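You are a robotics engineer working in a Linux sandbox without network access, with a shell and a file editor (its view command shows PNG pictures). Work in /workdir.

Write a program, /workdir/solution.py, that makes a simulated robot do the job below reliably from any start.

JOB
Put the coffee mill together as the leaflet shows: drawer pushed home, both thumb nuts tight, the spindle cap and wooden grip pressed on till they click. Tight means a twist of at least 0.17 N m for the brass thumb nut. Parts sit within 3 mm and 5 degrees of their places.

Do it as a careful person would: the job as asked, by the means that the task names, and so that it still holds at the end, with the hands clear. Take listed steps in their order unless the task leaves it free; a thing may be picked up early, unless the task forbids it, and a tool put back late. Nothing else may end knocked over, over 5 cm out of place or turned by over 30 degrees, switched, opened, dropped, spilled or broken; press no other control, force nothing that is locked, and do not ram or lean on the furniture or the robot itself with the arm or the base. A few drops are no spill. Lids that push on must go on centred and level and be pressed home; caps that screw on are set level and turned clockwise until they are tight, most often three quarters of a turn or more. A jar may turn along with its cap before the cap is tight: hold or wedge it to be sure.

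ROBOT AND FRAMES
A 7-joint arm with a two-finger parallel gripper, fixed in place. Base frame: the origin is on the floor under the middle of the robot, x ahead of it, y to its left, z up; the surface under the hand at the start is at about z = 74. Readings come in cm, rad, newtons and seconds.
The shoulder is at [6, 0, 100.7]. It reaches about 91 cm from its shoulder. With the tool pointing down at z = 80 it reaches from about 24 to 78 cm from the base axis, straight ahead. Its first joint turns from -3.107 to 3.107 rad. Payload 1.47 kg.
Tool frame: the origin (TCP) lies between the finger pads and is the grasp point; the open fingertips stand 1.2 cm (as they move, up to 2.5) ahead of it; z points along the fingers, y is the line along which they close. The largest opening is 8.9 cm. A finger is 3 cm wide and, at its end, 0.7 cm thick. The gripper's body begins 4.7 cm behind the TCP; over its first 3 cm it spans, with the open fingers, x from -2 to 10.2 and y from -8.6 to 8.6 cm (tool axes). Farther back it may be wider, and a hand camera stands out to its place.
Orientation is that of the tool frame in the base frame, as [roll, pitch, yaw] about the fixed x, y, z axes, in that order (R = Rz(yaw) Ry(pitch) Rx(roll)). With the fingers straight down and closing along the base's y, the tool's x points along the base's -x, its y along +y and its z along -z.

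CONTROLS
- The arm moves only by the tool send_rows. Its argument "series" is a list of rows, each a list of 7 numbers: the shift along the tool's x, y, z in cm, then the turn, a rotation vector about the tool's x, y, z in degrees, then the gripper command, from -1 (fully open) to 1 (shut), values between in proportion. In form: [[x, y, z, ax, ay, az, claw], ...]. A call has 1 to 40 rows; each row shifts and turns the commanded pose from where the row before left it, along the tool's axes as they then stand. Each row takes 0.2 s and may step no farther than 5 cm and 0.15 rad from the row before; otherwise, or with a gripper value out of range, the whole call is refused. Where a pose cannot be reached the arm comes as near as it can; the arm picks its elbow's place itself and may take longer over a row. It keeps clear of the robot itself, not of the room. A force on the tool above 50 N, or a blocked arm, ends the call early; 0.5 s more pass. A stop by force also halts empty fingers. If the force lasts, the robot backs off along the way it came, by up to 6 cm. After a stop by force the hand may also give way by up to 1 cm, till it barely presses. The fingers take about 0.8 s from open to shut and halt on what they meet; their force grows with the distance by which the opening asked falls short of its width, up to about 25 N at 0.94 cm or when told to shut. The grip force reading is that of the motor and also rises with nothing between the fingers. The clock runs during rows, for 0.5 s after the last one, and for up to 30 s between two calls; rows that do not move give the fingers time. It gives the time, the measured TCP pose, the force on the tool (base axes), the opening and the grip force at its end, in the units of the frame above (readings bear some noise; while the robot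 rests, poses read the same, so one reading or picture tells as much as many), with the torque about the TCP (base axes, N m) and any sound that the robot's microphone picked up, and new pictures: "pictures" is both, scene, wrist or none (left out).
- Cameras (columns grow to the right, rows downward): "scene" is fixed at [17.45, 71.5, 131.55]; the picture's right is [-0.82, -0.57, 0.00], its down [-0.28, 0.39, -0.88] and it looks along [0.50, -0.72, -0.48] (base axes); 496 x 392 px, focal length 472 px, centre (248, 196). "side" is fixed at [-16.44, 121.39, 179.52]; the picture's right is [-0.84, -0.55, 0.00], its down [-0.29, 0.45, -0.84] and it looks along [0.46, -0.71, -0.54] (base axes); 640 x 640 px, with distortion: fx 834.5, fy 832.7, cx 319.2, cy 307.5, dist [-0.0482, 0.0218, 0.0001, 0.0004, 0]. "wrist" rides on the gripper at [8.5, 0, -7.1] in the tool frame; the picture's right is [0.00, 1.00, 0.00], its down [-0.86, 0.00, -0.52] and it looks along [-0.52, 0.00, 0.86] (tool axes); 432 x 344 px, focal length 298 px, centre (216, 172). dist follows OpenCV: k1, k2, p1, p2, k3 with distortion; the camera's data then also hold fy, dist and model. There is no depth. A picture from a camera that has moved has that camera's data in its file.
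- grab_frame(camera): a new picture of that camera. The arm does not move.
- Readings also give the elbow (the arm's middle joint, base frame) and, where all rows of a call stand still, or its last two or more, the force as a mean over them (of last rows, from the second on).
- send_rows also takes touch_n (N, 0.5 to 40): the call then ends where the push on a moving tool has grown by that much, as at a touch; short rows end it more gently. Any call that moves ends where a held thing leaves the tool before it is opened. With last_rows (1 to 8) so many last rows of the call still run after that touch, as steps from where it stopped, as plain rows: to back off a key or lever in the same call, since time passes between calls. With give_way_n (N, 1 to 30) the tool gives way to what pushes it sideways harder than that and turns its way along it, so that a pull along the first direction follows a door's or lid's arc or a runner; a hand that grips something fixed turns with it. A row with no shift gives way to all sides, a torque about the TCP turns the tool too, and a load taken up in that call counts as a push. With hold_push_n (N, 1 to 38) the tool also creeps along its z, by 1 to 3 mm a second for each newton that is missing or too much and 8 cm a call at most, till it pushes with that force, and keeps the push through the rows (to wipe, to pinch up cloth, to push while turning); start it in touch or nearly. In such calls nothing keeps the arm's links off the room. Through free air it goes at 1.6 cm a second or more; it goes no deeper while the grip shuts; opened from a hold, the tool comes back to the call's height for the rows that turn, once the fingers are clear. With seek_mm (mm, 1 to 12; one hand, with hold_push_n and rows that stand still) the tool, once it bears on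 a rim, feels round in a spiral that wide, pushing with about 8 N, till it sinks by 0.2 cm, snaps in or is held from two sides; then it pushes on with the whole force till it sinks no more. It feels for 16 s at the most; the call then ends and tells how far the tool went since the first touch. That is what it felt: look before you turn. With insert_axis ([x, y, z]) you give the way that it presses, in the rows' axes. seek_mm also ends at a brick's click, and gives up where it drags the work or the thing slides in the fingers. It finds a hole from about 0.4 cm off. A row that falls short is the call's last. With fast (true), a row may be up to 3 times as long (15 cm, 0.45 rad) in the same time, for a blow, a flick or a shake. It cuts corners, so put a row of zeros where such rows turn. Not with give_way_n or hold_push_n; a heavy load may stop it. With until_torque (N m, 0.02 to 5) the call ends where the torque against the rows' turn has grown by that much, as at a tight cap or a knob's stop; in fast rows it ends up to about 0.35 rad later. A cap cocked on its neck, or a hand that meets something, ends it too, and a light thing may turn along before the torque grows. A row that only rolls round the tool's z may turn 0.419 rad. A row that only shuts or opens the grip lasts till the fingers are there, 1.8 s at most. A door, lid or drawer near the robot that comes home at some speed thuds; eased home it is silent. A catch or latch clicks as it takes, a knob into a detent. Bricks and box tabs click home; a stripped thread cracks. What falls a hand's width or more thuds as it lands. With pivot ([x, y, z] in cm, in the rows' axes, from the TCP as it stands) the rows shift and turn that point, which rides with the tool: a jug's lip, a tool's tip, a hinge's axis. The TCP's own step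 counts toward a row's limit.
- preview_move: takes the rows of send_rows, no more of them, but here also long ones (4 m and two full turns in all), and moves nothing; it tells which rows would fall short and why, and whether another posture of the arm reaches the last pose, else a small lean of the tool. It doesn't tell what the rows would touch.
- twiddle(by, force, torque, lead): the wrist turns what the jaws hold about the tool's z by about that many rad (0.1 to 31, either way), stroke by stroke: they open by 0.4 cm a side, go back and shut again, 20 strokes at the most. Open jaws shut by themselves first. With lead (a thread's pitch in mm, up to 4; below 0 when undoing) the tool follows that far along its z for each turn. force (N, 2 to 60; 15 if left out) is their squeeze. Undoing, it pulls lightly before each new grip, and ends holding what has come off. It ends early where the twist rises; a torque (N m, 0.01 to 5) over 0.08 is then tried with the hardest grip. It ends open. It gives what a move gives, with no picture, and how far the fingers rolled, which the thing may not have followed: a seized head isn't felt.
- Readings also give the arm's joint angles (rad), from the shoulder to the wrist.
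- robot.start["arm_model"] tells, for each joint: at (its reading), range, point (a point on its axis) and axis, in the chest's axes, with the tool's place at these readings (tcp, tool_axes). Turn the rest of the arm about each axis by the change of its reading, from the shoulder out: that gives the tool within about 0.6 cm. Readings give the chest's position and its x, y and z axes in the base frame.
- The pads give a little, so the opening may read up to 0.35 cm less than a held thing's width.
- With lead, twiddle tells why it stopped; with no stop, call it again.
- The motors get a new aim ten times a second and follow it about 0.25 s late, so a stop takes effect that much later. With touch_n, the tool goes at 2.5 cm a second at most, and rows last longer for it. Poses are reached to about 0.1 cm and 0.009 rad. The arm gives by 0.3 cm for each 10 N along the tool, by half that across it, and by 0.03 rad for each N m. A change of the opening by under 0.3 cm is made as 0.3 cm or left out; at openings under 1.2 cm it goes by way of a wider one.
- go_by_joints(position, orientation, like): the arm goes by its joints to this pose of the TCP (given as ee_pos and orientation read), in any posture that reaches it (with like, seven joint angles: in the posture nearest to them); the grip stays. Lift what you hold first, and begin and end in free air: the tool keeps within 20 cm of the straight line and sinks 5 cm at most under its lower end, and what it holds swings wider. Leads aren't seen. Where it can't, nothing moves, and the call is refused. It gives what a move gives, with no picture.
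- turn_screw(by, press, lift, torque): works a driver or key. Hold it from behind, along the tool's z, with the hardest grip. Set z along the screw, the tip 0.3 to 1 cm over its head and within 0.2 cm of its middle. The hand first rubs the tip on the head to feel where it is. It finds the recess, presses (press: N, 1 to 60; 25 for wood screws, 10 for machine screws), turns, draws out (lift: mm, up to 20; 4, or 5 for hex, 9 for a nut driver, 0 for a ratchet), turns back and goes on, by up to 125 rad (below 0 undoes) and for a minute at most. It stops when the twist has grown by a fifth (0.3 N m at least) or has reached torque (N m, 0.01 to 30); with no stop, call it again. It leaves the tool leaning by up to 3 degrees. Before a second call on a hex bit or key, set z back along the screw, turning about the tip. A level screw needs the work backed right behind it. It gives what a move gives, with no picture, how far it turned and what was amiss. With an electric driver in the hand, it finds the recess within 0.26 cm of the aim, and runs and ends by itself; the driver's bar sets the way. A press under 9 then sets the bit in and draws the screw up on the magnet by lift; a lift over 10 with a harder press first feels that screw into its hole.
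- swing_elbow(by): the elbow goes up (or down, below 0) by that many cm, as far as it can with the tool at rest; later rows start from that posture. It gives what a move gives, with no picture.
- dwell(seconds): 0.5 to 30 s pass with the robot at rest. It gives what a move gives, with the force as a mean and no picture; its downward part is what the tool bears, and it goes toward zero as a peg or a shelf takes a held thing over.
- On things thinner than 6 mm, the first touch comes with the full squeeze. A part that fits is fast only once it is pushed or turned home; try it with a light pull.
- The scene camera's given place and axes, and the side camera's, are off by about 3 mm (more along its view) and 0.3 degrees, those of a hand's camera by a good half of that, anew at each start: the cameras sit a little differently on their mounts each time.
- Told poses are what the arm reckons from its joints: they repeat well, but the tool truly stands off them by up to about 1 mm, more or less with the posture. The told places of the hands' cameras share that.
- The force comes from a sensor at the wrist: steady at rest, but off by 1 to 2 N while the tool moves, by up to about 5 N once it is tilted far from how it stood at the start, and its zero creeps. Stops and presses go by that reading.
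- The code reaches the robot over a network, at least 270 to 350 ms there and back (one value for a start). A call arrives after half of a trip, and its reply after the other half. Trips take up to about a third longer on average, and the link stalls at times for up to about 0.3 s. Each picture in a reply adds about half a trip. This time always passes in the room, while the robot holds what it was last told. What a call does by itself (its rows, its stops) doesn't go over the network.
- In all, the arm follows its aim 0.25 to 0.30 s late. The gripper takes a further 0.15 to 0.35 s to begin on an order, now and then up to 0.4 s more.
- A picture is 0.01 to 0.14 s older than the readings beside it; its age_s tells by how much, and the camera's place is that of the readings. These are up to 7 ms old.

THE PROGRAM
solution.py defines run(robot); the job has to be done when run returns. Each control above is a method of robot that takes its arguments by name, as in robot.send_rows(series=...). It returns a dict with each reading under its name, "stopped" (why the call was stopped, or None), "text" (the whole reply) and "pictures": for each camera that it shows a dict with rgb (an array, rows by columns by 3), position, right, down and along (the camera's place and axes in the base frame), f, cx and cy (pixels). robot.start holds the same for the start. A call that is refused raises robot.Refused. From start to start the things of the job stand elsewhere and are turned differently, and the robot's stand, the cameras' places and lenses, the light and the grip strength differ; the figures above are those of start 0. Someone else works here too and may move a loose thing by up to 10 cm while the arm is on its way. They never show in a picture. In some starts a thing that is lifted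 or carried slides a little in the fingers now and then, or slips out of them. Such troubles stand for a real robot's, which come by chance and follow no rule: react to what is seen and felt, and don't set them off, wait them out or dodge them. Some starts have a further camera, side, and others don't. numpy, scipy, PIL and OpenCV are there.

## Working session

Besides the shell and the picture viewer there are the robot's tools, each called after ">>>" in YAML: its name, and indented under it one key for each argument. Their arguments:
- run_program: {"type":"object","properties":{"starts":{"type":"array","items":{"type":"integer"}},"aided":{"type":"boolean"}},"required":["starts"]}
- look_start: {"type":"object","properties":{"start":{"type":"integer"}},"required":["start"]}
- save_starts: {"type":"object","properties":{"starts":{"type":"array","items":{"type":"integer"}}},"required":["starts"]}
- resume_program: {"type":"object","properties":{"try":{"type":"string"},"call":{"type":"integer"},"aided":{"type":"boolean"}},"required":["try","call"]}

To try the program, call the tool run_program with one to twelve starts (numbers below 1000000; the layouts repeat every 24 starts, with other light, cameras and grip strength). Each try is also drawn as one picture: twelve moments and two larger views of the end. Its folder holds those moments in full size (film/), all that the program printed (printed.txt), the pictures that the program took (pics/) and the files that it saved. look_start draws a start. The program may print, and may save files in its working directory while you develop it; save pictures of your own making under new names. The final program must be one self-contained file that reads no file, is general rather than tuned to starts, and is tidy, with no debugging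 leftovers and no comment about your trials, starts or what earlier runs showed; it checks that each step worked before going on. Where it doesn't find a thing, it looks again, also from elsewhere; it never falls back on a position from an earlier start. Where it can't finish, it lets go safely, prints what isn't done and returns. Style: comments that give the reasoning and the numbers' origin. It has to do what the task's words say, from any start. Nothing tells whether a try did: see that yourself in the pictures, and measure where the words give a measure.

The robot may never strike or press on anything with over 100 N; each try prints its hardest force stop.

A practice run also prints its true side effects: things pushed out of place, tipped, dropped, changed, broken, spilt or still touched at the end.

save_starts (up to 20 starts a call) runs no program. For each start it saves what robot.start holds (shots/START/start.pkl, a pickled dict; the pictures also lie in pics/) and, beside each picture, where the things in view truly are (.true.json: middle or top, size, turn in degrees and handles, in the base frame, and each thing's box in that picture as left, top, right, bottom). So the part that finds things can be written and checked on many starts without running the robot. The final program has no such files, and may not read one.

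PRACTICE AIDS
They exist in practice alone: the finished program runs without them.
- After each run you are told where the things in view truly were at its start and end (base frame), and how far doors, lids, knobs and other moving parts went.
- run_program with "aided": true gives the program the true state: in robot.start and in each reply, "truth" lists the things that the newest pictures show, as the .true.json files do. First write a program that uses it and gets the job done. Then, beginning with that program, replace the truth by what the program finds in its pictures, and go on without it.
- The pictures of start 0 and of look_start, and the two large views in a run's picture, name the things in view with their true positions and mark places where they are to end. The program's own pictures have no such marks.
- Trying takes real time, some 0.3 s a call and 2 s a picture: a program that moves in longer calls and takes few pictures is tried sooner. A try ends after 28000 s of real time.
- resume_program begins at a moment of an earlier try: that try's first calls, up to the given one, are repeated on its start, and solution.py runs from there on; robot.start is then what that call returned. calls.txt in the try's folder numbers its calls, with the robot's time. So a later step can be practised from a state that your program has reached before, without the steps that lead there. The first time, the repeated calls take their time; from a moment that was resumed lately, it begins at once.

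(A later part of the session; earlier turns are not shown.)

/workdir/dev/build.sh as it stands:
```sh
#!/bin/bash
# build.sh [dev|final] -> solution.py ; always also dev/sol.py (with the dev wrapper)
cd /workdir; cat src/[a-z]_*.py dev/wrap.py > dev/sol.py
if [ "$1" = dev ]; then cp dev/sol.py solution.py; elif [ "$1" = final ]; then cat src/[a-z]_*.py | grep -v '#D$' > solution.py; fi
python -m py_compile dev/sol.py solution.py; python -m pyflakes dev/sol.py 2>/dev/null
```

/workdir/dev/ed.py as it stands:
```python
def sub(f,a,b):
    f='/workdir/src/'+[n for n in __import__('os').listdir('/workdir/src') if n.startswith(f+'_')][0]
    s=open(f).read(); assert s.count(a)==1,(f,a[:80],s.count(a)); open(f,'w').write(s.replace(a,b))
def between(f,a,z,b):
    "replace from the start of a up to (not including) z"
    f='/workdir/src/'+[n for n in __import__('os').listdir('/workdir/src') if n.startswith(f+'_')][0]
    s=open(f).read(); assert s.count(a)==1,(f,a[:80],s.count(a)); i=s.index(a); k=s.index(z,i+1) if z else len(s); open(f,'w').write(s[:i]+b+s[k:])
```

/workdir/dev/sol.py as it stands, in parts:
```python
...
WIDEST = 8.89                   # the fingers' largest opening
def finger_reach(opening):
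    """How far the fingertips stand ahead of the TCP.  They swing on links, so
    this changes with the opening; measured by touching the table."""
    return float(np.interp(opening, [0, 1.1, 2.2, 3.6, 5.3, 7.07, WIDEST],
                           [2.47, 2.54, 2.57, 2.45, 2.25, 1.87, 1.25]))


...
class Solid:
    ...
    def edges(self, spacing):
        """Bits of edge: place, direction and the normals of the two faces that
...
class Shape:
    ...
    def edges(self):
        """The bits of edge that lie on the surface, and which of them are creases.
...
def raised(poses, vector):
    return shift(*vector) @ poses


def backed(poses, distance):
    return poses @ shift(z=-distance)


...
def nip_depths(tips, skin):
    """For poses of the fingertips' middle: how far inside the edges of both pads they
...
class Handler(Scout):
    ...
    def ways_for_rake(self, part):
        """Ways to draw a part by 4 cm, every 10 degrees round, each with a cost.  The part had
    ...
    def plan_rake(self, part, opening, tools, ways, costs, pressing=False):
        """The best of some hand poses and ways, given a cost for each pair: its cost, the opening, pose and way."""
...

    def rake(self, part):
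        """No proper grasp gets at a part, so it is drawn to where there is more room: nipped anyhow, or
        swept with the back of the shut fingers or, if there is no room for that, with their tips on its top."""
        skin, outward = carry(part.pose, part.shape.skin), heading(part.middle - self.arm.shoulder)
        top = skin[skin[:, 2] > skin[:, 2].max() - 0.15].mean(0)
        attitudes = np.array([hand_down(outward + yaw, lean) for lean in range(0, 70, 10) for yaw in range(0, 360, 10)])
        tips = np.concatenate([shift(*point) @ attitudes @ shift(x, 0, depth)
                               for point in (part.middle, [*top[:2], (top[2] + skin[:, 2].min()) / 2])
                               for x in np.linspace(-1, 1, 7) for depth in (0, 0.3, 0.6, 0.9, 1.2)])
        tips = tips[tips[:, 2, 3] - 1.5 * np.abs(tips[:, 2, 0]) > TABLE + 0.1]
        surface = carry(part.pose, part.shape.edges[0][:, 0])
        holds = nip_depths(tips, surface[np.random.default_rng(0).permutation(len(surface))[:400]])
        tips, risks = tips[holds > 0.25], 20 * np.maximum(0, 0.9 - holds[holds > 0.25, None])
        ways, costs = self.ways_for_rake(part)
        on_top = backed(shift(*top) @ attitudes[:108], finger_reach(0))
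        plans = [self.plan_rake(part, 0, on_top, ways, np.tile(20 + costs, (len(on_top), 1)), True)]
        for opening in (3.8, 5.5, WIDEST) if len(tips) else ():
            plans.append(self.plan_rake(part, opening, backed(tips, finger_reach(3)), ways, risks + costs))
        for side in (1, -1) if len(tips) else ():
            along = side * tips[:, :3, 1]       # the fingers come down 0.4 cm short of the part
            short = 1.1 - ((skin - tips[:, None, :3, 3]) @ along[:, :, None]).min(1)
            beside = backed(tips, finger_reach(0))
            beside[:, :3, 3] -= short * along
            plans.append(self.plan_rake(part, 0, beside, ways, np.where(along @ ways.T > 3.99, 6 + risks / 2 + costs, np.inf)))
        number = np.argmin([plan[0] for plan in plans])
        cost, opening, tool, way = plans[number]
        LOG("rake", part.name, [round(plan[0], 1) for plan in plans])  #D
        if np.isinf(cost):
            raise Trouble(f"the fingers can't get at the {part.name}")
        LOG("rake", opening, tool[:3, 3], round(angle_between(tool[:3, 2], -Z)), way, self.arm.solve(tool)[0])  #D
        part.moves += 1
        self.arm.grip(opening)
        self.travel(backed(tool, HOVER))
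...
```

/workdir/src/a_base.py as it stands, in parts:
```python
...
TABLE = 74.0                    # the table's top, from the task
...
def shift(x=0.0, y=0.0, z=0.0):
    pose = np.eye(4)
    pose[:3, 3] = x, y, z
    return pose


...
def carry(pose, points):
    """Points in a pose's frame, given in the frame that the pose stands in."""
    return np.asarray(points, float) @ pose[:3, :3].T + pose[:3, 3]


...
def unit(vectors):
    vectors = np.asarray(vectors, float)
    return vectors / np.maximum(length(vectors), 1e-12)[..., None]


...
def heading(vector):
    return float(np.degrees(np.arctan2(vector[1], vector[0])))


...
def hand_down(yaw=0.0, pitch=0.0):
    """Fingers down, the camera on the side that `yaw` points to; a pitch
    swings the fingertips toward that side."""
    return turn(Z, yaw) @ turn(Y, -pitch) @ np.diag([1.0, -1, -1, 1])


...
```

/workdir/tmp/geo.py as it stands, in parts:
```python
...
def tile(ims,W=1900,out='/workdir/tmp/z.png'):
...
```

```bash
cd /workdir; cat src/f_plan.py; cat tmp/t13.py; cat dev/raw.py; cat dev/wrap.py
```

```text
# ---------------------------------------------------------------- keeping clear

WALL = 98.0                     # the wall behind the table, less a centimetre


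@lru_cache(maxsize=64)
def hand_balls(opening):
    """Balls (x, y, z, radius) that fill the hand, in the tool's frame; the sizes are
    the task's, and for the links and the camera's bracket those seen in pictures."""
    tip, half, balls = finger_reach(opening), opening / 2, []
    for side in (1, -1):
        balls += [(x, side * (half + y), tip - 0.1, 0.1) for x in (-1.4, 0, 1.4) for y in (0.1, 0.6)]
        balls += [(x, side * (half + r), tip - back, r)
                  for back, r in ((0.35, 0.35), (1, 0.38), (1.7, 0.42), (2.5, 0.48), (3.3, 0.55))
                  for x in np.linspace(r - 1.5, 1.5 - r, 4)]
        balls += [(x, side * (half + out), tip - back, r)
                  for back, out, r in ((4.6, 1.15, 1.15), (6.1, 2.1, 1.4), (7.7, 3.0, 1.6)) for x in (-0.6, 0.6)]
    balls += [(x, y, -5.6, 1.0) for x in (-1.4, 0, 1.4) for y in np.linspace(-4.2, 4.2, 7)]
    balls += [(0, y, -8.3, 2.9) for y in (-2.4, 0, 2.4)] + [(0, 0, z, 4.2) for z in (-13, -18, -23)]
    balls += [(-4.7, y, -10.2, 2.0) for y in (-1.2, 1.2)] + [(9, 0, -7, 2.1), (6.8, 0, -8.8, 1.6), (4.5, 0, -10.5, 1.6)]
    return np.array(balls)


def posed(poses, balls):
    """Balls carried by each of many poses."""
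    centres = balls[:, :3] @ np.swapaxes(poses[..., :3, :3], -1, -2) + poses[..., None, :3, 3]
    return np.concatenate([centres, np.broadcast_to(balls[:, 3:], (*centres.shape[:-1], 1))], -1)


def dots(points):
    return np.c_[points, np.zeros(len(points))]


def forearm_balls(pivots):
    """Balls round the forearm and the wrist, for rows of the joints' pivots."""
    shares = np.linspace(0.2, 1, 5)[:, None]
    centres = pivots[:, None, 3] * (1 - shares) + pivots[:, None, 5] * shares
    return np.concatenate([centres, np.full((*centres.shape[:-1], 1), 6.5)], -1)


def clearance(balls, things, room=True, limit=3.0):
    """The smallest gap, up to a limit, between each row of balls and the things, the table and the wall."""
    flat = balls.reshape(-1, 4)
    centres, radii = flat[:, :3], flat[:, 3]
    gaps = np.full(len(flat), limit)
    if room:
        gaps = np.minimum(gaps, np.minimum(centres[:, 2] - TABLE, WALL - centres[:, 0]) - radii)
    low, high = np.transpose([((line - radii).min() - limit, (line + radii).max() + limit) for line in centres.T])
    for thing in things:
        middle, half = thing.middle, np.abs(thing.pose[:3, :3]) @ (thing.shape.bounds[1] - thing.shape.middle)
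        if (middle - half > high).any() or (middle + half < low).any():
            continue
        near = np.nonzero(centres[:, 2] - radii < middle[2] + half[2] + limit)[0]
        near = near[np.maximum(*(np.abs(centres[near, :2] - middle[:2]) - half[:2]).T) < radii[near] + limit]
        for solid in thing.shape.solids if len(near) else ():
            own = carry(solid.back @ inverse(thing.pose), centres[near])
            outside = reduce(np.maximum, np.maximum(solid.bounds[0] - own, own - solid.bounds[1]).T)
            close = outside < radii[near] + gaps[near]
            if close.any():
                gaps[near[close]] = np.minimum(gaps[near[close]], solid.distance(own[close]) - radii[near[close]])
    return gaps.reshape(balls.shape[:-1]).min(-1)


def raised(poses, vector):
    return shift(*vector) @ poses


def backed(poses, distance):
    return poses @ shift(z=-distance)


# ---------------------------------------------------------------- grasps

class Pinch:
    """A line on a part that can lie between the pads, which then close along `across` to `width`."""

    def __init__(self, width, foot, top, across=Y, cost=0.0):
        self.width, self.across, self.cost = width, unit(across), cost
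        self.foot, self.top = (end * Z if np.isscalar(end) else np.array(end, float) for end in (foot, top))


class Grasp:
    """The tool's pose in a part's frame, and the fingers' opening on it and beside it."""

    def __init__(self, tool, width, opening, cost=0.0):
        self.tool, self.width, self.opening, self.cost = tool, width, opening, cost


HOVER = 6.0                     # the fingers come in and go out straight over this distance


def ways_in(tools):
    return np.stack([backed(tools, way) for way in (0, 0.8, 2, 3.6, HOVER)], -3)


@lru_cache(maxsize=None)
def grasps_on(shape, pinches):
    """The ways to lay the pads on a shape's pinches: from all round, more or less deep,
    in the pads' middle or off it.  The more of the line they cover, the surer they hold."""
    grasps, alone = [], [Thing(shape, np.eye(4))]
    for pinch in pinches:
        span, along = length(pinch.top - pinch.foot), unit(pinch.top - pinch.foot)
        line, reach = np.linspace(pinch.foot, pinch.top, 21), finger_reach(pinch.width)
        frame = shift(*line[10])
        frame[:3, :3] = np.transpose([np.cross(along, pinch.across), pinch.across, -along])
        depths = np.r_[span / 2 - 0.1, np.arange(min(0.35, span / 2) - span / 2, span / 2 + 1.3, 0.2 + span / 10)]
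        ways = np.array(list(itertools.product(depths, (0, -0.85, 0.85))) + [(0.3, -1.18), (0.3, 1.18)])
        tools = np.array([frame @ turn(Y, pitch) for pitch in range(-180, 180, 15)])[:, None] @ np.array(
            [shift(aside, 0, depth - reach) for depth, aside in ways])
        x, _, z, _ = np.moveaxis(posed(inverse(tools), dots(line)), -1, 0)
        inside = np.minimum(1.45 - np.abs(x), np.minimum(reach - z, z - reach + 3.8))
        covered, deepest = span * np.mean(inside > 0.02, -1), inside.max(-1)
        costs = (pinch.cost + 3 * (1 - np.minimum(covered / min(span, 2.6), 1))
                 + 2 * np.maximum(0, 1 - deepest) + np.interp(np.abs(ways[:, 1]), (0, 0.85, 1.18), (0, 0.4, 4)))
        # Seen end-on, a part hides the pin that it has to find, and its own lean doesn't show.
        slant = angle_between(tools[..., :3, :3] @ (-8.5, 0, 7.1 + reach), Z)
        costs += 4 * np.maximum(0, 1 - np.minimum(slant, 180 - slant) / 35)
        holds = (covered > min(0.45, 0.6 * span)) & (deepest > 0.28)
        for room, cramped in ((1.5, 0), (0.8, 1.5)):
            gaps = clearance(posed(ways_in(tools[holds]), hand_balls(pinch.width + room)), alone, False, 0.3).min(1)
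            grasps += [Grasp(tool, pinch.width, pinch.width + room, cost + cramped)
                       for tool, cost, gap in zip(tools[holds], costs[holds], gaps) if gap > 0.22]
    return grasps


def nip_depths(tips, skin):
    """For poses of the fingertips' middle: how far inside the edges of both pads they
    would touch a part.  One that is touched at an edge gets squeezed out."""
    x, y, z, _ = np.moveaxis(posed(inverse(tips), dots(skin)), -1, 0)
    inside = np.minimum(1.5 - np.abs(x), -z)
    sides = [np.where(inside > 0, side * y, -9) for side in (1, -1)]
    return np.min([np.where(side > side.max(1, keepdims=True) - 0.08, inside, 0).max(1) for side in sides], 0)


class Planner:
    """Chooses how the hand takes and sets down a part, and its way between poses, among known things."""

    def __init__(self, arm, things, barred=()):
        self.arm, self.things, self.barred = arm, things, barred

    def awkwardness(self, tools):
        """A cost for hand poses: leaning is bad, and so is a wrist turned far from its middle, or a pose like one
        that has failed.  The arm's kinematics keep the point 25 cm behind the TCP 21 to 72 cm from the shoulder."""
        lean = angle_between(tools[..., :3, 2], -Z)
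        outward = (tools[..., :3, 3] - self.arm.shoulder) * [1, 1, 0]
        level = (tools[..., :3, 0] + tools[..., :3, 2] * tools[..., 2:3, 0]) * [1, 1, 0]
        stretch = length(tools[..., :3, 3] - 25 * tools[..., :3, 2] - self.arm.shoulder)
        failed = sum((length(tools[..., :3, 3] - pose[:3, 3]) < 2.5) & (np.abs(tools[..., :3, 1] @ pose[:3, 1]) > 0.85)
                     for pose in self.barred)
        return np.where((lean < 95) & (stretch > 21) & (stretch < 72),
                        (lean / 22) ** 2 + (angle_between(level, outward) / 130) ** 2 + 5 * failed, np.inf)

    def crowding(self, poses, opening):
        """A cost for the smallest gap round the hand along each row of poses."""
        gaps = clearance(posed(poses, hand_balls(opening)), self.things, limit=1.5).min(1)
        return np.where(gaps > 0.06, 0.35 / np.maximum(gaps, 0.06) - 0.35 / 1.5, np.inf)

    def stretching(self, poses):
        """A cost for the arm's posture along each row of poses."""
        joints, reached = self.arm.solve(poses)
        reached &= clearance(forearm_balls(self.arm.forward(joints)[1]), self.things, limit=1.1) > 1
        joints = joints.reshape(len(poses), -1, 7)
        # Straight rows would flip the wrist where its middle joint passes through zero, except in the arm's own plane.
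        smooth = (np.abs(joints[..., 5]).min(1) > 0.22) | (np.abs(joints[..., 4]).max(1) < 0.25)
        smooth &= np.ptp(joints, axis=1).max(1) < 1.0
        cost = np.maximum(0, 0.9 - joints[..., 3].min(1)) + np.maximum(0, np.abs(joints[..., 6]).max(1) - 2.7)
        return np.where(reached.reshape(len(poses), -1).all(1) & smooth, 6 * cost, np.inf)

    def cheapest(self, grasp, tools, costs, way, most=np.inf):
        """Of some places where the fingers could take or leave a part, the best: its cost and its number.
        The open hand comes or goes along its axis, and the closed one along `way`."""
        numbers = np.nonzero(costs < most)[0]
        if len(numbers):
            numbers = numbers[np.argsort(rough := costs[numbers] + self.crowding(tools[numbers, None], grasp.opening))]
            numbers = numbers[:min(6, np.sum(rough < most))]
        if not len(numbers):
            return np.inf, None
        coming = ways_in(tools[numbers])
        going = np.stack([raised(tools[numbers], share * way) for share in (0, 0.15, 0.4, 0.7, 1)], 1)
        costs = costs[numbers] + np.maximum(self.crowding(coming, grasp.opening), self.crowding(going, grasp.width))
        left = costs < most
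        if left.any():
            costs[left] += self.stretching(np.stack([coming[left, 0], coming[left, -1], going[left, -1]], 1))
        return costs.min(), numbers[costs.argmin()]

    def carrying(self, part, lift, goals, extra, entry, best=24.0):
        """The cheapest grasp that takes a part and brings it to one of the goals: the grasp, the part's
        pose as the grasp takes it, and the goal.  None if all cost more than leaning by 60 degrees."""
        starts, grasps = part.alike(part.pose), grasps_on(part.shape, part.pinches)

        def leaning(poses, grasp):
            tools = poses @ grasp.tool
            corner = tools[:, 2, 3] + finger_reach(grasp.width) * tools[:, 2, 2] - 1.5 * np.abs(tools[:, 2, 0])
            return np.where(corner > TABLE + 0.05, self.awkwardness(tools), np.inf)

        takes = np.array([leaning(starts, grasp) for grasp in grasps])
        grasps, takes = list(itertools.compress(grasps, able := takes.min(1) < best)), takes[able]
        puts = np.reshape([1.5 * leaning(goals, grasp) + extra for grasp in grasps], (-1, len(goals)))
        bounds = [grasp.cost for grasp in grasps] + takes.min(1) + puts.min(1)
        choice = None
        for number in np.argsort(bounds):
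            grasp, most = grasps[number], best - 0.15 - 0.02 * best     # a small gain isn't worth the search
            if bounds[number] >= most:
                break
            most -= grasp.cost
            put, goal = self.cheapest(grasp, goals @ grasp.tool, puts[number], entry, most - takes[number].min())
            take, start = self.cheapest(grasp, starts @ grasp.tool, takes[number], lift, most - put)
            if grasp.cost + take + put < best:
                best, choice = grasp.cost + take + put, (grasp, starts[start], goals[goal])
        self.cost = best  #D
        return choice

    def gaps_along(self, joints, balls):
        tools, pivots, _ = self.arm.forward(joints)
        return tools, np.minimum(clearance(posed(tools, balls), self.things),
                                 clearance(forearm_balls(pivots), self.things))

    def route(self, goal, balls):
        """Joint angles to go through to a pose, straight in the joints from one to the next:
        directly, or over poses above the start and the end.  None if there is no such way."""
        heights = (3, 7, 12, 18, 25)
        ends = []
        for pose, joints in ((self.arm.pose, self.arm.joints), (goal, self.arm.solve(goal)[0][0])):
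            inward = unit((self.arm.shoulder - pose[:3, 3]) * [1, 1, 0])
            solved, reached = self.arm.solve([raised(pose, height * (Z + pull * inward))
                                              for height in heights for pull in (0, 0.5, 1.2)])
            rungs = zip(heights, solved.reshape(-1, 3, 7), reached.reshape(-1, 3))
            ends.append([(0, joints)] + [(height + 2, options[able.argmax()])
                                         for height, options, able in rungs if able.any()])
        rims, rim_gaps = self.gaps_along([end[0][1] for end in ends], balls)

        @lru_cache(maxsize=None)
        def along(*pair):
            a, b = (ends[side][number][1] for side, number in pair)
            return self.gaps_along(np.linspace(a, b, 2 + int(np.abs(b - a) @ (45, 45, 20, 35, 15, 20, 7))), balls)

        def free(care, *pair):
            # The arm cuts corners, so a way keeps 2 cm clear, except right above an end that is itself tighter.
            tools, gaps = along(*pair)
            need = np.min([min(gap, 0.7 * care * gap) - 0.05 + 0.3 * care * length(tools[:, :2, 3] - rim[:2, 3])
                           for rim, gap in zip(rims, rim_gaps)], 0)
            return (gaps > np.minimum(need, 2.0 * care)).all()

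        def ladder(care, side, top):
            """Straight in the joints is bowed in the room, so a way up may have to call at lower poses."""
            for rung in range(top):
                if free(care, (side, rung), (side, top)) and (below := ladder(care, side, rung)):
                    return below + [ends[side][top][1]]
            return [] if top else [ends[side][0][1]]

        pairs = sorted(itertools.product(*(range(len(end)) for end in ends)),
                       key=lambda pair: ends[0][pair[0]][0] + ends[1][pair[1]][0])
        for care, (i, j) in itertools.product((1, 0.3), pairs):
            if (up := ladder(care, 0, i)) and (down := ladder(care, 1, j)) and free(care, (0, i), (1, j)):
                return up[1:] + down[::-1]
        return None
import sys,time; sys.path.insert(0,'/workdir/dev')
from raw import *
r=Raw('046_start255'); j=r.j
r.seat(9,[471,473],shift(56,4,74)@turn(Z,-98))
p=j.part('bush')[0]; p.pose=None; O=j.things(p)
V=[r.view(489),r.view(492)]
g=Thing(BUSH,shift(59.9,7.2,84.0)@turn(Y,180)@shift(*-BUSH.middle)); fit(g,V,O,(1,1,.5,15,15,15))
class Stop(Exception): pass
def stop(*a,**k): raise Stop
j.take=lambda part,grasp,start,views,lift:(print('TAKE lean',round(angle_between((start@grasp.tool)[:3,2],-Z)),(start@grasp.tool)[:3,2],grasp.width,lift),stop())
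j.arm.grip=stop; j.find=lambda p:V
loc=inverse(j.mill.pose)@g.pose
for yaw in eval(sys.argv[1]):
  for flip in eval(sys.argv[2]):
    p.pose=j.mill.pose@turn(Z,yaw)@loc@turn(Y,flip,BUSH.middle)
    t=time.time(); print('== yaw',yaw,'tilt',round(tilt_of(p.pose)),p.middle, 'gap',round(min(o.distance(carry(p.pose,BUSH.skin)).min() for o in O),2))
    try: j.rake(p)
    except Stop: pass
    except Trouble as e: print('TROUBLE',e)
    print('took',round(time.time()-t))
"replay of tries of the final build, from their pics/ folder"
from replay import *
import json,os
class Raw:
    def __init__(s,run):
        s.dir=rundir(run); s.files=sorted(glob.glob(s.dir+'/pics/*_wrist.png'),key=lambda f:int(os.path.basename(f).split('_')[0]))[1:]
        s.grabs=[int(l.split()[0]) for l in open(s.dir+'/calls.txt') if 'grab' in l]
        R=FakeRobot(); R.start=dict(geo.start(0)); s.j=j=Job(R); j.dir=s.dir
        j.part=lambda name:[p for p in j.parts if p.name==name]
        j.arm.pose=j.arm.aim=shift(45,0,110)@hand_down(); j.arm.joints=j.arm.solve(j.arm.pose)[0][0]
        f=s.dir+'/stock.pkl'
        if os.path.exists(f): sol._load(j,pickle.load(open(f,'rb'))); j.first_survey=[s.view(n) for n in s.grabs[:21]]; return
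        j.survey=lambda:[s.view(n) for n in s.grabs[:21]]; j.look_at=lambda *a,**k:[s.view(n) for n in s.grabs[21:26]]
        j.inspect=lambda *a:None; j.search_table=lambda *a:None
        j.take_stock(); del j.survey,j.look_at,j.inspect,j.search_table
        sol._state['model']={}; sol._save(f)
    def view(s,n,opening=8.89):
        f=s.files[s.grabs.index(n)]; d=json.load(open(f[:-3]+'json')); d['rgb']=cv2.imread(f)[...,::-1].copy()
        v=View(d,s.j.lens,opening); v.number=n; return v
    def seat(s,upto,calls,pose):
        j=s.j; j.mill.pose=pose; j.refit_mill([s.view(n) for n in calls],1.0,(8,5,3,2))
        for st in STEPS[:upto]:
            p=next(p for p in j.parts if p.name==st.name and p.seat is None); p.seat=st.seat; p.pose=j.mill.pose@st.seat


# ======== dev wrapper
import pickle, time, traceback, os, sys
np.set_printoptions(precision=2, suppress=True, linewidth=200, legacy="1.25")
_log = None; _state = dict(t=0, n=0, pic=0, truth=[], job=None)
_NAMES = {'mill': 'coffee mill', 'burr': 'ring burr', 'spindle': 'mill spindle', 'spring': 'coil spring', 'collar': 'spring collar', 'hopper': 'bean hopper', 'pillar': 'brass pillar', 'lid': 'hopper lid', 'bridge': 'iron bridge', 'bush': 'bearing bush', 'wheel': 'setting wheel', 'washer': 'fibre washer', 'crank': 'crank handle', 'drawer': 'mill drawer', 'nut': 'brass thumb nut', 'cap': 'spindle cap', 'grip': 'wooden grip'}
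def LOG(*a):
    if _log: print(f"{_state['t']:6.1f} #{_state['n']}", *a, file=_log)
def _draw(view, things, others, held):
    k = 2; im = cv2.resize((255 * (view.rgb[..., ::-1] / 255.) ** .7).astype(np.uint8), None, fx=k, fy=k, interpolation=cv2.INTER_CUBIC)
    for i, t in enumerate(things):
        if t.pose is None: continue
        n = view.outline(t, [x for x in others if x is not t], held and i == 0)
        pts, _, miss, _ = view.match(t, n, 2)
        for p, m in zip(view.project(pts)[0], miss): cv2.circle(im, tuple(np.int32(((p + .5) * k - .5) * 8)), 7, (0, 255, 0) if abs(m) < 1 else (0, 0, 255), -1, 16, 3)
    return im
def SHOW(name, views, things, others, held=False):
    if not _log: return
    os.makedirs('show', exist_ok=True)
    cv2.imwrite(f"show/{_state['n']:04d}_{name}.jpg", np.hstack([_draw(v, things, others, held) for v in views[:3]]), [cv2.IMWRITE_JPEG_QUALITY, 85])
    _save(f"show/{_state['n']:04d}_{name}.pkl", views=[v.number for v in views], things=[t.pose for t in things])
    for t in things:
        true = [x for x in _state['truth'] if x['name'] == _NAMES.get(getattr(t, 'name', name.split('_')[-1] if t.shape is not MILL else 'mill'))]
        if true and t.pose is not None and t.shape is not MILL:
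            x = min(true, key=lambda x: length(x['centre'] - t.middle))
            LOG('      true', x['name'], x['centre'], 'tilt', x['tilt'], 'yaw', x['yaw'], 'mine-true', t.middle - x['centre'], 'tilt', round(tilt_of(t.pose), 1))
def _save(path, **more):
    j = _state['job']
    pickle.dump(dict(n=_state['n'], error=j.lens.error, mount=j.lens.mount, tint=j.lens.table_tint, boards=[b.pose for b in j.boards], mill=j.mill.pose, others=[(None if o.shape is LEAFLET else o.shape.solids[0].loops[0], o.pose) for o in j.others],
        parts=[(p.pose, p.seat, p.last) for p in j.parts], held=j.held and j.parts.index(j.held), hold=j.hold, grasp=j.grasp and vars(j.grasp), claw=j.arm.claw, aim=j.arm.aim, model=_state['model'], **more), open(path, 'wb'))
def _load(j, d):
    j.lens.error, j.lens.mount, j.lens.table_tint = d['error'], d['mount'], d['tint']
    j.boards = [Thing(s, p) for s, p in zip((LEFT_BOARD, RIGHT_BOARD), d['boards'])]; j.mill.pose = d['mill']
    j.others = [Thing(LEAFLET if o is None else Shape(Solid(o, (0, 4))), p) for o, p in d['others']]
    for p, v in zip(j.parts, d['parts']): p.pose, p.seat, p.last = v
    j.held = None if d['held'] is None else j.parts[d['held']]; j.hold = d['hold']; j.grasp = d['grasp'] and Grasp(**d['grasp']); j.arm.claw, j.arm.aim = d['claw'], d['aim']
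def END(job):
    cap = job.mounted("cap"); g = Thing(CAP, job.mill.pose @ cap.seat); views = job.look_at(g, 4)
    job.refit_mill(views); w = fit(g, views, job.things(cap), (0.4, 0.4, 0.3, 2, 2, 0.001))
    LOG('END cap off', round(w, 2), carry(inverse(job.mill.pose @ cap.seat), g.middle) - CAP.middle)
    LOG('END truth', *[(x['name'][-6:], x['centre'], x['tilt'], x['yaw']) for x in _state['truth'] if x['name'] in ('crank handle', 'mill spindle', 'coffee mill', 'setting wheel', 'fibre washer', 'spindle cap')])
def CHECKPOINT(job, steps):
    LOG('=====', steps[0].name, 'cpu', round(time.process_time())); _save(f'step{len(STEPS) - len(steps):02d}.pkl', step=len(STEPS) - len(steps))
class _Robot:
    def __init__(s, robot): s.r, s.start, s.Refused = robot, dict(robot.start), robot.Refused
    def __getattr__(s, name):
        def call(**k):
            _state['n'] += 1
            try: o = getattr(s.r, name)(**k)
            except s.Refused as e: _state['n'] -= 1; LOG('REFUSED', name, e); raise
            _state['t'] = o.get('t', _state['t'])
            if name == 'grab_frame': _state['truth'] = o.get('truth', [])
            odd = [l for l in o['text'].split('\n') if not l.startswith(('stopped', 't:', 'ee_', 'orient', 'contact', 'moment', 'opening', 'gripper_f', 'joint', 'elbow', 'chest', 'mean force', 'stops so far'))]
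            if name != 'grab_frame' and (odd or o['stopped'] and 'as much as was asked' not in o['stopped']): LOG('   !', name, (o['stopped'] or '')[:90], odd, 'open', o['opening'])
            return o
        return call
_look = Scout.look
def _looking(self):
    v = _look(self); v.number = _state['n']; os.makedirs('views', exist_ok=True)
    pickle.dump(dict(png=cv2.imencode('.png', v.rgb)[1], told=v.told, f=v.focal, centre=v.centre, opening=v.opening, truth=_state['truth']), open(f'views/{v.number:04d}.pkl', 'wb')); return v
Scout.look = _looking
_init = Scout.__init__
def _initing(self, robot): _state['job'] = self; _init(self, robot)
Scout.__init__ = _initing
_run = run
def run(robot):
    global _log
    _log = open('log.txt', 'w', buffering=1); robot = _Robot(robot)
    try:
        if robot.start['t'] > 5:
            d = pickle.load(open(open('/workdir/dev/resume.txt').read().strip(), 'rb')); robot.start.update(d['model']); _state['n'] = d['n']; _state['model'] = d['model']
            robot.start['pictures'] = dict(wrist=dict(position=[0, 0, 0], right=X, down=Y, along=Z))
            job = Job(robot); _load(job, d); steps = STEPS[d['step']:]
            try:
                while steps: CHECKPOINT(job, steps); job.do(steps[0]); steps.pop(0)
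                job.right_spindle(); job.aim_crank()
            except Trouble as t: print('Stopped', t)
            job.withdraw()
        else:
            _state['model'] = {k: robot.start[k] for k in ('arm_model', 'chest position', 'chest axes')}
            _run(robot)
    except Exception:
        LOG(traceback.format_exc()); print('CRASH', traceback.format_exc()[-600:])
    LOG('END cpu', round(time.process_time()))
```

```bash
cd /workdir; export OMP_NUM_THREADS=1 OPENBLAS_NUM_THREADS=1; bash dev/build.sh; cat src/c_shapes.py | sed -n 120,245p; time python tmp/t13.py "[0]" "[0]"
```

```text
class Shape:
    """Solids that move as one."""

    def __init__(self, *solids):
        self.solids = solids
        corners = np.concatenate([carry(s.at, list(itertools.product(*s.bounds.T))) for s in solids])
        self.bounds = np.array([corners.min(0), corners.max(0)])
        self.middle = self.bounds.mean(0)
        self.size = (self.bounds[1] - self.bounds[0]).max() / 2
        self.radius = length(corners - self.middle).max()
        self.spacing = float(np.clip(self.size / 16, 0.14, 0.4))

    def distance(self, points):
        return np.min([s.distance(carry(s.back, points)) for s in self.solids], 0)

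    @cached_property
    def edges(self):
        """The bits of edge that lie on the surface, and which of them are creases.
        A ring of points round a crease is far from half buried."""
        bits = np.concatenate([solid.edges(self.spacing) for solid in self.solids if not solid.dark])
        ring = arc(0.12, start=11.25, end=348.75, count=16)
        buried = (self.distance(bits[:, None, 0] + ring[:, :1] * bits[:, None, 2] + ring[:, 1:] * np.cross(
            bits[:, 1], bits[:, 2])[:, None]) < 0).mean(1)
        sharp = angle_between(bits[:, 2], bits[:, 3]) > 35
        keep = (buried < 0.85) & ~(sharp & (np.abs(buried - 0.5) < 0.05))
        bevelled = sharp & (buried < 0.45)      # a bevel of 0.5 mm moves the edge that shows inward
        bits[bevelled, 0] -= 0.02 * (bits[bevelled, 2] + bits[bevelled, 3])
        return bits[keep], sharp[keep], buried[keep] > 0.55

    @cached_property
    def skin(self):
        """Points spread over the surface, one to each cell of a grid."""
        points = self.edges[0][:, 0]
        return points[np.unique(np.round(points / (3 * self.spacing)), axis=0, return_index=True)[1]]

    @cached_property
    def core(self):
        """Points inside: whichever way it is seen, their pixels show this shape."""
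        points = np.random.default_rng(0).uniform(*self.bounds, (4000, 3))
        return points[self.distance(points) < -0.04][:120]


def lathe(*outline):
    return Shape(Solid(outline))


@lru_cache(maxsize=32)
def fingers(opening, grow=0.0):
    """Both fingers as the wrist camera sees them, made larger by `grow`."""
    tip = finger_reach(opening) + grow
    outline = np.array([[-grow, tip], [-grow, tip - 9], [3.0 + grow, tip - 9],
                        [1.2 + grow, tip - 4.3], [0.7 + grow, tip]]) + [opening / 2, 0]
    upright = turn(Z, 90) @ turn(X, 90)
    return Shape(*(Solid(outline, (-1.4 - grow, 1.4 + grow), at=turn(Z, side) @ upright) for side in (0, 180)))


def post(x, y, radius, top, foot=0.0, dark=False):
    return Solid(tube(0, radius, top, foot), at=shift(x, y), dark=dark)


# The models' sizes were measured in close pictures and between the fingers.  A
# part's frame has its origin under its axis, z up as it sits in the mill.  The
# mill's x points to the right as seen from its front, and its y to the back.
STUD = 6.8                      # the studs stand this far to either side of the spindle
BOLT = [(0, 9), (0.3, 9), (0.3, 14.2), (0.35, 14.3), (0.35, 15.7), (0.2, 15.9), (0, 15.9)]
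MILL = Shape(
    Solid(box(-8.8, 8.8, -8.25, 7.75), (0, 1.15)),
    Solid([(-7.8, -6.5), (-4.8, -6.5), (-4.8, 5.3), (4.8, 5.3), (4.8, -6.5), (7.8, -6.5),
           (7.8, 6.5), (-7.8, 6.5)], (1.15, 5.4)),
    Solid(box(-7.8, 7.8, -6.5, 6.5), (5.4, 9.0), holes=[arc(2.6)]),
    Solid(tube(2.3, 4.3, 9.3, 9.0)),
    Solid([(1.7, 5.5), (2.9, 5.5), (2.9, 9.1), (2.3, 9.1), (2.3, 7.8), (1.7, 7.8)], dark=True),
    Solid(tube(0.52, 0.82, 7.6, 6.0)),
    Solid(BOLT, at=shift(STUD)), Solid(BOLT, at=shift(-STUD)))
DRAWER = Shape(
    Solid(box(-4.62, 4.62, 0, 11.3), (0, 0.4)),
    Solid([(-4.62, 0), (-4.14, 0), (-4.14, 10.82), (4.14, 10.82), (4.14, 0), (4.62, 0),
           (4.62, 11.3), (-4.62, 11.3)], (0.4, 4.0)),
    Solid(box(-5.4, 5.4, -1, 0), (0.05, 4.8)),
    Solid([(0, 0), (0.5, 0), (0.5, 1.2), (1.0, 1.2), (1.0, 2.0), (0.6, 2.2), (0, 2.2)],
          at=shift(0, -1, 2.4) @ turn(X, 90)))
BURR = lathe(*tube(1.52, 2.1, 2.6))
SPINDLE = Shape(
    Solid([(0, 0), (0.4, 0), (0.4, 1.45), (1.0, 1.45), (1.3, 1.8), (0.9, 4.35), (0.4, 4.35), (0.4, 10.4),
           (0.3, 10.4), (0.3, 13.15), (0.2, 13.3), (0, 13.3)]),
    Solid(arc(0.4, start=30, end=330, count=6), (10.4, 12.0)))
SPINDLE_END = lathe((0, 9), (0.38, 9), (0.38, 12), (0.3, 12), (0.3, 13.15), (0.2, 13.3), (0, 13.3))
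SPRING = lathe(*tube(0.54, 0.82, 1.95))
COLLAR = lathe(*tube(0.46, 1.1, 0.8))
PILLAR = lathe(*tube(0.37, 0.8, 4.7))
HOPPER = lathe((2.15, 0), (2.65, 0), (2.65, 1.1), (3.4, 1.35), (4.15, 1.8), (4.8, 2.4), (5.28, 3.2), (5.57, 4.22),
               (5.22, 4.22), (4.85, 3.2), (4.4, 2.5), (3.8, 1.9), (3.1, 1.45), (2.15, 1.12))
BRIDGE = Shape(Solid(box(-8, 8, -1.1, 1.1), (0, 0.8), holes=[arc(0.73), arc(0.38, STUD), arc(0.38, -STUD)]))
BUSH = lathe((0.42, 0), (0.65, 0), (0.65, 0.8), (1.2, 0.8), (1.2, 1.5), (0.42, 1.5))
NUT = lathe((0.33, 0), (0.7, 0), (0.7, 0.4), (1.22, 0.4), (1.22, 1.4), (0.33, 1.4))
KNOB = 3.3                      # from the middle of a lid's round edge to its knob
LID = Shape(
    Solid(arc(5.55, 0, 0, 12.4, 167.6, 24), (0.4, 0.72)),
    Solid(arc(5.0, 0, 0, 13.8, 166.2, 24), (0, 0.4)),
    Solid([(0, 0.7), (0.7, 0.7), (0.7, 2.0), (0.5, 2.27), (0, 2.27)], at=shift(0, KNOB)))
WHEEL = lathe(*tube(0.5, 2.0, 0.8))
WASHER = lathe(*tube(0.5, 1.4, 0.4))
THROW = 8.5                     # from the crank's hub to its pin
CRANK_END = Shape(Solid([(0, 0), (0.8, 0), (0.8, 1.3), (0.32, 1.3), (0.32, 3.05), (0.2, 3.2), (0, 3.2)],
                        at=shift(THROW)))
CRANK = Shape(Solid(tube(0.38, 1.2, 1.36)), Solid(box(1.0, THROW - 0.5, -0.57, 0.57), (0.55, 1.2)), *CRANK_END.solids)
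CAP = lathe((0.33, 0), (0.9, 0), (0.9, 1.2), (0.68, 1.5), (0.36, 1.73), (0, 1.8), (0, 1.2), (0.33, 1.2))
GRIP = lathe((0.36, 0), (0.95, 0), (0.95, 1.55), (1.38, 2.2), (1.42, 2.8), (1.38, 3.4), (1.0, 3.9), (0.6, 4.0),
             (0, 4.0), (0, 2.4), (0.36, 2.4))

# The parts are laid out on two green boards; the left one has pegs, pedestals
# and two rails.  Green on green shows no edges to speak of.
BOARD = 0.8
SLAB = Solid(np.concatenate([arc(0.8, x * 14.7, y * 12.7, a, a + 90, 5) for x, y, a in
                             ((1, 1, 0), (-1, 1, 90), (-1, -1, 180), (1, -1, 270))]), (0, BOARD))
LEFT_BOARD = Shape(
    SLAB, Solid(tube(0.45, 0.95, 2.2), at=shift(6, -10.5), dark=True),
    post(-0.5, -6.5, 0.7, 1.4, dark=True), post(-7, -8, 1.0, 1.4, dark=True),
    *(post(x, y, 0.32, 1.9, dark=True)
      for x, y in ((-0.5, 10.5), (-0.5, 5), (-0.5, -1), (-6.5, -1), (-0.5, -6.5), (-7, -8))),
    *(Solid(box(-14.6, -10.4, y - 0.4, y + 0.4), (0, 1.6), dark=True) for y in (-3.5, 3.5)))
RIGHT_BOARD = Shape(SLAB, post(-11.5, 9, 0.8, 1.5, dark=True), post(-11.5, 9, 0.32, 1.85, dark=True))
# The leaflet is an A3 sheet that leans back at 60 degrees on a stand behind the right board.
LEAFLET = Shape(Solid([(-0.2, 0), (18.5, 0), (15.6, 27.2)], (-21.2, 21.2), at=turn(X, 90)))
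   0.0 #0 mill 0.43 moved [-0.   -0.08] 0.1
== yaw 0 tilt 165 [60.03  7.15 84.  ] gap 0.0
   0.0 #0 rake bush [inf, inf, inf, inf, inf, inf]
TROUBLE the fingers can't get at the bush
took 11
peak MB 562
real	0m11.916s
user	0m11.137s
sys	0m0.764s
```

```bash
cd /workdir; cat src/b_arm.py; cat dev/replay.py; cat tmp/t8.py
```

```text
# ---------------------------------------------------------------- the arm

WIDEST = 8.89                   # the fingers' largest opening


def finger_reach(opening):
    """How far the fingertips stand ahead of the TCP.  They swing on links, so
    this changes with the opening; measured by touching the table."""
    return float(np.interp(opening, [0, 1.1, 2.2, 3.6, 5.3, 7.07, WIDEST],
                           [2.47, 2.54, 2.57, 2.45, 2.25, 1.87, 1.25]))


class Arm:
    """The robot's controls in terms of poses, and the arm's kinematics."""

    def __init__(self, robot):
        self.robot = robot
        model = {key: np.array(value, float)
                 for key, value in robot.start["arm_model"].items()}
        chest = shift(*robot.start["chest position"])
        chest[:3, :3] = np.transpose(robot.start["chest axes"])
        self.zero, self.limits = model["at"], model["range"]
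        self.pivots = carry(chest, model["point"])
        self.axes = unit(model["axis"] @ chest[:3, :3].T)
        tool = shift(*model["tcp"])
        tool[:3, :3] = Rotation.from_matrix(model["tool_axes"].T).as_matrix()
        self.tool = chest @ tool
        self.shoulder = self.pivots[1]
        self.claw, self.clicked = -1.0, False
        self.read(robot.start)
        self.aim = self.pose

    def read(self, reply):
        self.pose = shift(*reply["ee_pos"])
        self.pose[:3, :3] = Rotation.from_euler("xyz", reply["orientation"]).as_matrix()
        self.joints = np.array(reply["joint angles"], float)
        self.opening = reply["opening"]
        self.force = np.array(reply["contact_force"], float)  #D
        self.twist = reply["moment"][2]
        self.stopped = reply["stopped"] or ""
        self.text = reply["text"]
        for line in self.text.splitlines():
            if line.startswith("heard") and ("snap" in line or "pop" in line):
                self.clicked = line.rfind("snap") > line.rfind("pop")   # a push fit pops as it comes off

    def call(self, control, **arguments):
        try:
            self.read(getattr(self.robot, control)(**arguments))
        except self.robot.Refused as refusal:
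            raise Trouble(f"{control} was refused: {refusal}") from None

    def forward(self, joints):
        """Tool poses, and each joint's pivot and axis, for rows of joint angles."""
        joints = np.atleast_2d(joints)
        link = np.tile(np.eye(4), (len(joints), 1, 1))
        pivots, axes = [], []
        for pivot, axis, angle in zip(self.pivots, self.axes, (joints - self.zero).T):
            pivots.append(link[:, :3, :3] @ pivot + link[:, :3, 3])
            axes.append(link[:, :3, :3] @ axis)
            step = np.tile(np.eye(4), (len(joints), 1, 1))
            step[:, :3, :3] = Rotation.from_rotvec(np.outer(angle, axis)).as_matrix()
            step[:, :3, 3] = pivot - step[:, :3, :3] @ pivot
            link = link @ step
        return link @ self.tool, np.stack(pivots, 1), np.stack(axes, 1)

    def solve(self, poses):
        """Joint angles for tool poses, and which of them can be reached.  The
        third joint stays at zero, which keeps the elbow up, away from the table."""
        poses = np.reshape(poses, (-1, 4, 4))
        wrist = poses[:, :3, 3] - 22 * poses[:, :3, 2] - self.shoulder
        joints = np.tile([0, 0.2, 0, 1.3, 0, 1.1, 0], (len(poses), 1))
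        joints[:, 0] = np.arctan2(wrist[:, 1], wrist[:, 0])
        rest = np.swapaxes(self.forward(joints)[0], 1, 2)[:, :3, :3] @ poses[:, :3, :3]
        joints[:, 6] = np.arctan2(rest[:, 1, 0] - rest[:, 0, 1], rest[:, 0, 0] + rest[:, 1, 1])
        todo = np.arange(len(poses))
        for _ in range(40):     # damped least squares; 30 cm weigh as much as 1 rad
            now, pivots, axes = self.forward(joints[todo])
            miss = np.c_[(poses[todo, :3, 3] - now[:, :3, 3]) / 30, rotation_vector(
                poses[todo, :3, :3] @ np.swapaxes(now[:, :3, :3], 1, 2))]
            slope = np.concatenate([np.cross(axes, now[:, None, :3, 3] - pivots) / 30, axes], 2)
            slope[:, 2] = 0
            step = (slope @ np.linalg.solve(np.swapaxes(slope, 1, 2) @ slope + 1e-3 * np.eye(6),
                                            miss[..., None]))[..., 0]
            joints[todo] += step / np.maximum(1, np.abs(step).max(1) / 0.4)[:, None]
            todo = todo[length(miss) > 5e-4]
            if not len(todo):
                break
        joints[:, 6] = wrap(joints[:, 6], 2 * np.pi)
        reached = ((joints > self.limits[:, 0] + 0.06) & (joints < self.limits[:, 1] - 0.06)).all(1)
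        reached &= (joints[:, 3] > 0.62) & (joints[:, 3] < 2.9)     # the elbow is straight at 0.4
        reached &= np.abs(joints[:, 4]) < 1.9                       # the wrist is not flipped over
        reached[todo] = False
        return joints, reached

    def jump(self, goal, swing=0.8, halvings=3):
        """Go through free air, straight in the joints.  Tool and load have to keep near a
        straight line, so a wider swing (rad) is split, and so is one that is refused."""
        count = int(np.abs(goal - self.joints)[:6].max() / swing) + 1
        for joints in np.linspace(self.joints, goal, count + 1)[1:]:
            pose = self.forward(joints)[0][0]
            try:
                self.call("go_by_joints", position=pose[:3, 3].tolist(), like=joints.tolist(),
                          orientation=Rotation.from_matrix(pose[:3, :3]).as_euler("xyz").tolist())
            except Trouble:
                if not halvings:
                    raise
                if self.jump((self.joints + joints) / 2, swing, halvings - 1):
                    self.jump(joints, swing, halvings - 1)
            self.aim = self.pose
            self.asked = pose  #D
            if self.stopped:
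                return False
        return True

    def rows(self, start, goal, step, degrees):
        """Rows for a straight move, in even steps no longer than those given."""
        way = goal[:3, 3] - start[:3, 3]
        spin = rotation_vector(start[:3, :3].T @ goal[:3, :3])
        count = int(max(1, np.ceil(length(way) / step), np.ceil(np.degrees(length(spin)) / degrees)))
        frames = start[:3, :3] @ Rotation.from_rotvec(np.outer(range(count), spin / count)).as_matrix()
        return [[*(way / count @ frame), *np.degrees(spin / count), self.claw] for frame in frames]

    def send(self, rows, **options):
        self.call("send_rows", series=np.array(rows, float).tolist(), **options)

    def glide(self, *goals, step=3.0, degrees=7.0, **options):
        """Move straight through poses, with one step length for all or one for each.  Rows add up
        from the commanded pose, not the measured one, so that is tracked in `aim`.  True if not stopped."""
        start = self.aim
        rows = [row for leg in zip((start,) + goals, goals, np.broadcast_to(step, len(goals)))
                for row in self.rows(*leg, degrees)]
        for done in range(0, len(rows), 40):
            self.send(rows[done:done + 40], **options)
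            if self.stopped or "out of reach" in self.text:
                self.aim = self.pose
                return False
        LOG("   glide", len(rows), "miss", self.pose[:3, 3] - goals[-1][:3, 3], np.degrees(rotation_vector(inverse(goals[-1]) @ self.pose)), *(["after jump", start[:3, 3] - self.asked[:3, 3]] if getattr(self, "asked", None) is not None else [])); self.asked = None  #D
        self.aim = self.pose if "hold_push_n" in options else goals[-1]
        return True

    def grip(self, opening):
        """Bring the fingers to an opening; 0 is the full squeeze."""
        self.claw = float(np.clip(1 - 2 * opening / WIDEST, -1, 1))
        self.send([[0, 0, 0, 0, 0, 0, self.claw]])
import sys,glob,pickle; sys.path.insert(0,'/workdir/dev'); sys.path.insert(0,'/workdir/tmp')
import sol; from sol import *
import geo; from geo import tile
class FakeRobot:
    class Refused(Exception): pass
def rundir(r):
    return sorted(glob.glob(f'/workdir/runs/*{r}'))[-1]
def view(d,n,lens):
    v=pickle.load(open(f'{d}/views/{n:04d}.pkl','rb'))
    w=View(dict(rgb=cv2.imdecode(v['png'],1),position=v['told'][:3,3],right=v['told'][:3,0],down=v['told'][:3,1],along=v['told'][:3,2],f=v['f'],cx=v['centre'][0]+.5,cy=v['centre'][1]+.5),lens,v['opening'])
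    w.number=n; w.truth=v['truth']; return w
def load(r,n):
    "job as it stood at show/n (or 'step05'), its views, the shown poses"
    d=rundir(r); f=f'{d}/{n}.pkl' if isinstance(n,str) else sorted(glob.glob(f'{d}/show/{n:04d}_*.pkl'))[-1]; s=pickle.load(open(f,'rb'))
    R=FakeRobot(); R.start=dict(geo.start(0)); R.start.update(s['model']); j=Job(R); sol._load(j,s); j.arm.pose=j.arm.aim; j.arm.joints=j.arm.solve(j.arm.pose)[0][0]; j.dir=d
    V=[view(d,k,j.lens) for k in s.get('views',[])]
    if V: j.arm.opening=V[-1].opening
    j.part=lambda name:[p for p in j.parts if p.name==name]
    return j,V,s.get('things')
def draw(views,things,others=(),held=False,k=2):
    return [cv2.resize(sol._draw(v,things,list(others),held),None,fx=k/2,fy=k/2,interpolation=cv2.INTER_CUBIC) for v in views]
sol._log=sys.stdout; sol.SHOW=lambda *a,**k:None
import resource,atexit; atexit.register(lambda:print('peak MB',resource.getrusage(0).ru_maxrss//1024))
import sys,time; sys.path.insert(0,'/workdir/dev')
from replay import *
class Stop(Exception): pass
def grip(o): raise Stop
for run,n,name in (('039_start206',426,'spindle'),('037_start179',944,'grip'),('040_start203',883,'grip'),('040_start227',931,'grip'),('040_start227',971,'grip'),('040_start203',920,'grip')):
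    j,V,T=load(run,n); g=j.part(name)[0]; j.arm.grip=grip; j.confirm(g,V); print(run,n,len(g.shape.skin),g.middle,g.pose[:3,2],carry(g.pose,g.shape.skin)[:,2].min())
    t=time.time()
    try: j.rake(g)
    except Stop: pass
    except Trouble as e: print(e)
    print(round(time.time()-t,1))
```

```bash
cd /workdir; export OMP_NUM_THREADS=1 OPENBLAS_NUM_THREADS=1; cat dev/ed.py; cat > tmp/e5.py <<'EOF'
import sys; sys.path.insert(0,'/workdir/dev')
from ed import *
between('i','    def rake(self, part):','        number = np.argmin([plan[0] for plan in plans])','''    def rake(self, part):
        """No proper grasp gets at a part, so it is drawn to where there is more room: nipped anyhow,
        or swept along with the shut fingers or, if there is no room for that, with their tips on its top."""
        skin, outward = carry(part.pose, part.shape.skin), heading(part.middle - self.arm.shoulder)
        top = skin[skin[:, 2] > skin[:, 2].max() - 0.15].mean(0)
        attitudes = np.array([hand_down(outward + yaw, lean) for lean in range(0, 70, 10) for yaw in range(0, 360, 10)])
        tips = np.concatenate([shift(*point) @ attitudes @ shift(x, 0, depth)
                               for point in (part.middle, [*top[:2], (top[2] + skin[:, 2].min()) / 2])
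                               for x in np.linspace(-1, 1, 7) for depth in (0, 0.3, 0.6, 0.9, 1.2)])
        tips = tips[tips[:, 2, 3] - 1.5 * np.abs(tips[:, 2, 0]) > TABLE + 0.1]
        surface = carry(part.pose, part.shape.edges[0][:, 0])
        holds = nip_depths(tips, surface[np.random.default_rng(0).permutation(len(surface))[:400]])
        tips, risks = tips[holds > 0.25], 20 * np.maximum(0, 0.9 - holds[holds > 0.25, None])
        ways, costs = self.ways_for_rake(part)
        on_top = backed(shift(*top) @ attitudes[:108], finger_reach(0))
        behind, numbers, slips = sweeps(part, unit(ways))
        plans = [self.plan_rake(part, 0, on_top, ways, np.tile(20 + costs, (len(on_top), 1)), True),
                 self.plan_rake(part, 0, behind, ways, np.where(numbers == range(len(ways)), 6 + slips + costs, np.inf))]
        for opening in (3.8, 5.5, WIDEST) if len(tips) else ():
            plans.append(self.plan_rake(part, opening, backed(tips, finger_reach(3)), ways, risks + costs))
''')
sub('f','''class Planner:
''','''def sweeps(part, ways, count=20000):
    """Random poses of the shut hand 0.4 cm behind a part, from which it could sweep that along one
    of some level ways.  Gives the poses, and columns of their ways' numbers and of the risks of slipping past."""
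    random, skin = np.random.default_rng(part.moves), carry(part.pose, part.shape.skin) - part.middle
    numbers = random.integers(len(ways), size=count)
    frames = np.stack([ways, np.cross(Z, ways), Z + 0 * ways], -1)[numbers]     # x runs along the way
    facings = np.array([hand_down(yaw)[:3, :3] for yaw in range(0, 360, 90)])[random.integers(4, size=count)]
    attitudes = Rotation.from_rotvec(random.normal(0, (0.55, 0.55, 0.1), (count, 3))).as_matrix() @ facings
    block = np.array(list(itertools.product((-1.5, 0, 1.5), (-0.7, 0.7), finger_reach(0) - np.arange(0, 3, 0.3))))
    x, y, z = np.moveaxis(attitudes @ block.T, 1, 0)
    up = random.uniform(0.1, 0.65, count) * np.ptp(skin[:, 2]) + skin[:, 2].min() - z.min(1)
    level = z + up[:, None] < skin[:, 2].max() + 0.1        # these points of the fingers can touch the part
    front = np.where(level, x, -9).max(1)
    face = level & (x > front[:, None] - 0.4)
    left, right = np.where(face, y, 9).min(1), np.where(face, y, -9).max(1)
    spot = random.uniform(left, right)
    places = np.c_[(skin @ ways.T).min(0)[numbers] - 0.4 - front, -spot, up]
    tools = np.tile(np.eye(4), (count, 1, 1))
    tools[:, :3] = frames @ np.dstack([attitudes, places])
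    risks = 10 * np.maximum(0, 0.8 - np.minimum(spot - left, right - spot)) + 5 * np.maximum(0, up + z.min(1) + 0.4)
    return raised(tools, part.middle), numbers[:, None], risks[:, None]


class Planner:
''')
EOF
python tmp/e5.py; bash dev/build.sh; time python tmp/t13.py "[0]" "[0]"
```

```text
def sub(f,a,b):
    f='/workdir/src/'+[n for n in __import__('os').listdir('/workdir/src') if n.startswith(f+'_')][0]
    s=open(f).read(); assert s.count(a)==1,(f,a[:80],s.count(a)); open(f,'w').write(s.replace(a,b))
def between(f,a,z,b):
    "replace from the start of a up to (not including) z"
    f='/workdir/src/'+[n for n in __import__('os').listdir('/workdir/src') if n.startswith(f+'_')][0]
    s=open(f).read(); assert s.count(a)==1,(f,a[:80],s.count(a)); i=s.index(a); k=s.index(z,i+1) if z else len(s); open(f,'w').write(s[:i]+b+s[k:])
   0.0 #0 mill 0.43 moved [-0.   -0.08] 0.1
== yaw 0 tilt 165 [60.03  7.15 84.  ] gap 0.0
   0.0 #0 rake bush [inf, 12.7, inf, inf, inf]
   0.0 #0 rake 0 [60.64 10.01 86.19] 23 [ 1.85 -3.55  0.  ] [[ 0.22  0.74  0.    1.25 -0.08  1.55 -0.27]]
took 13
peak MB 561
real	0m15.019s
user	0m11.935s
sys	0m0.894s
```

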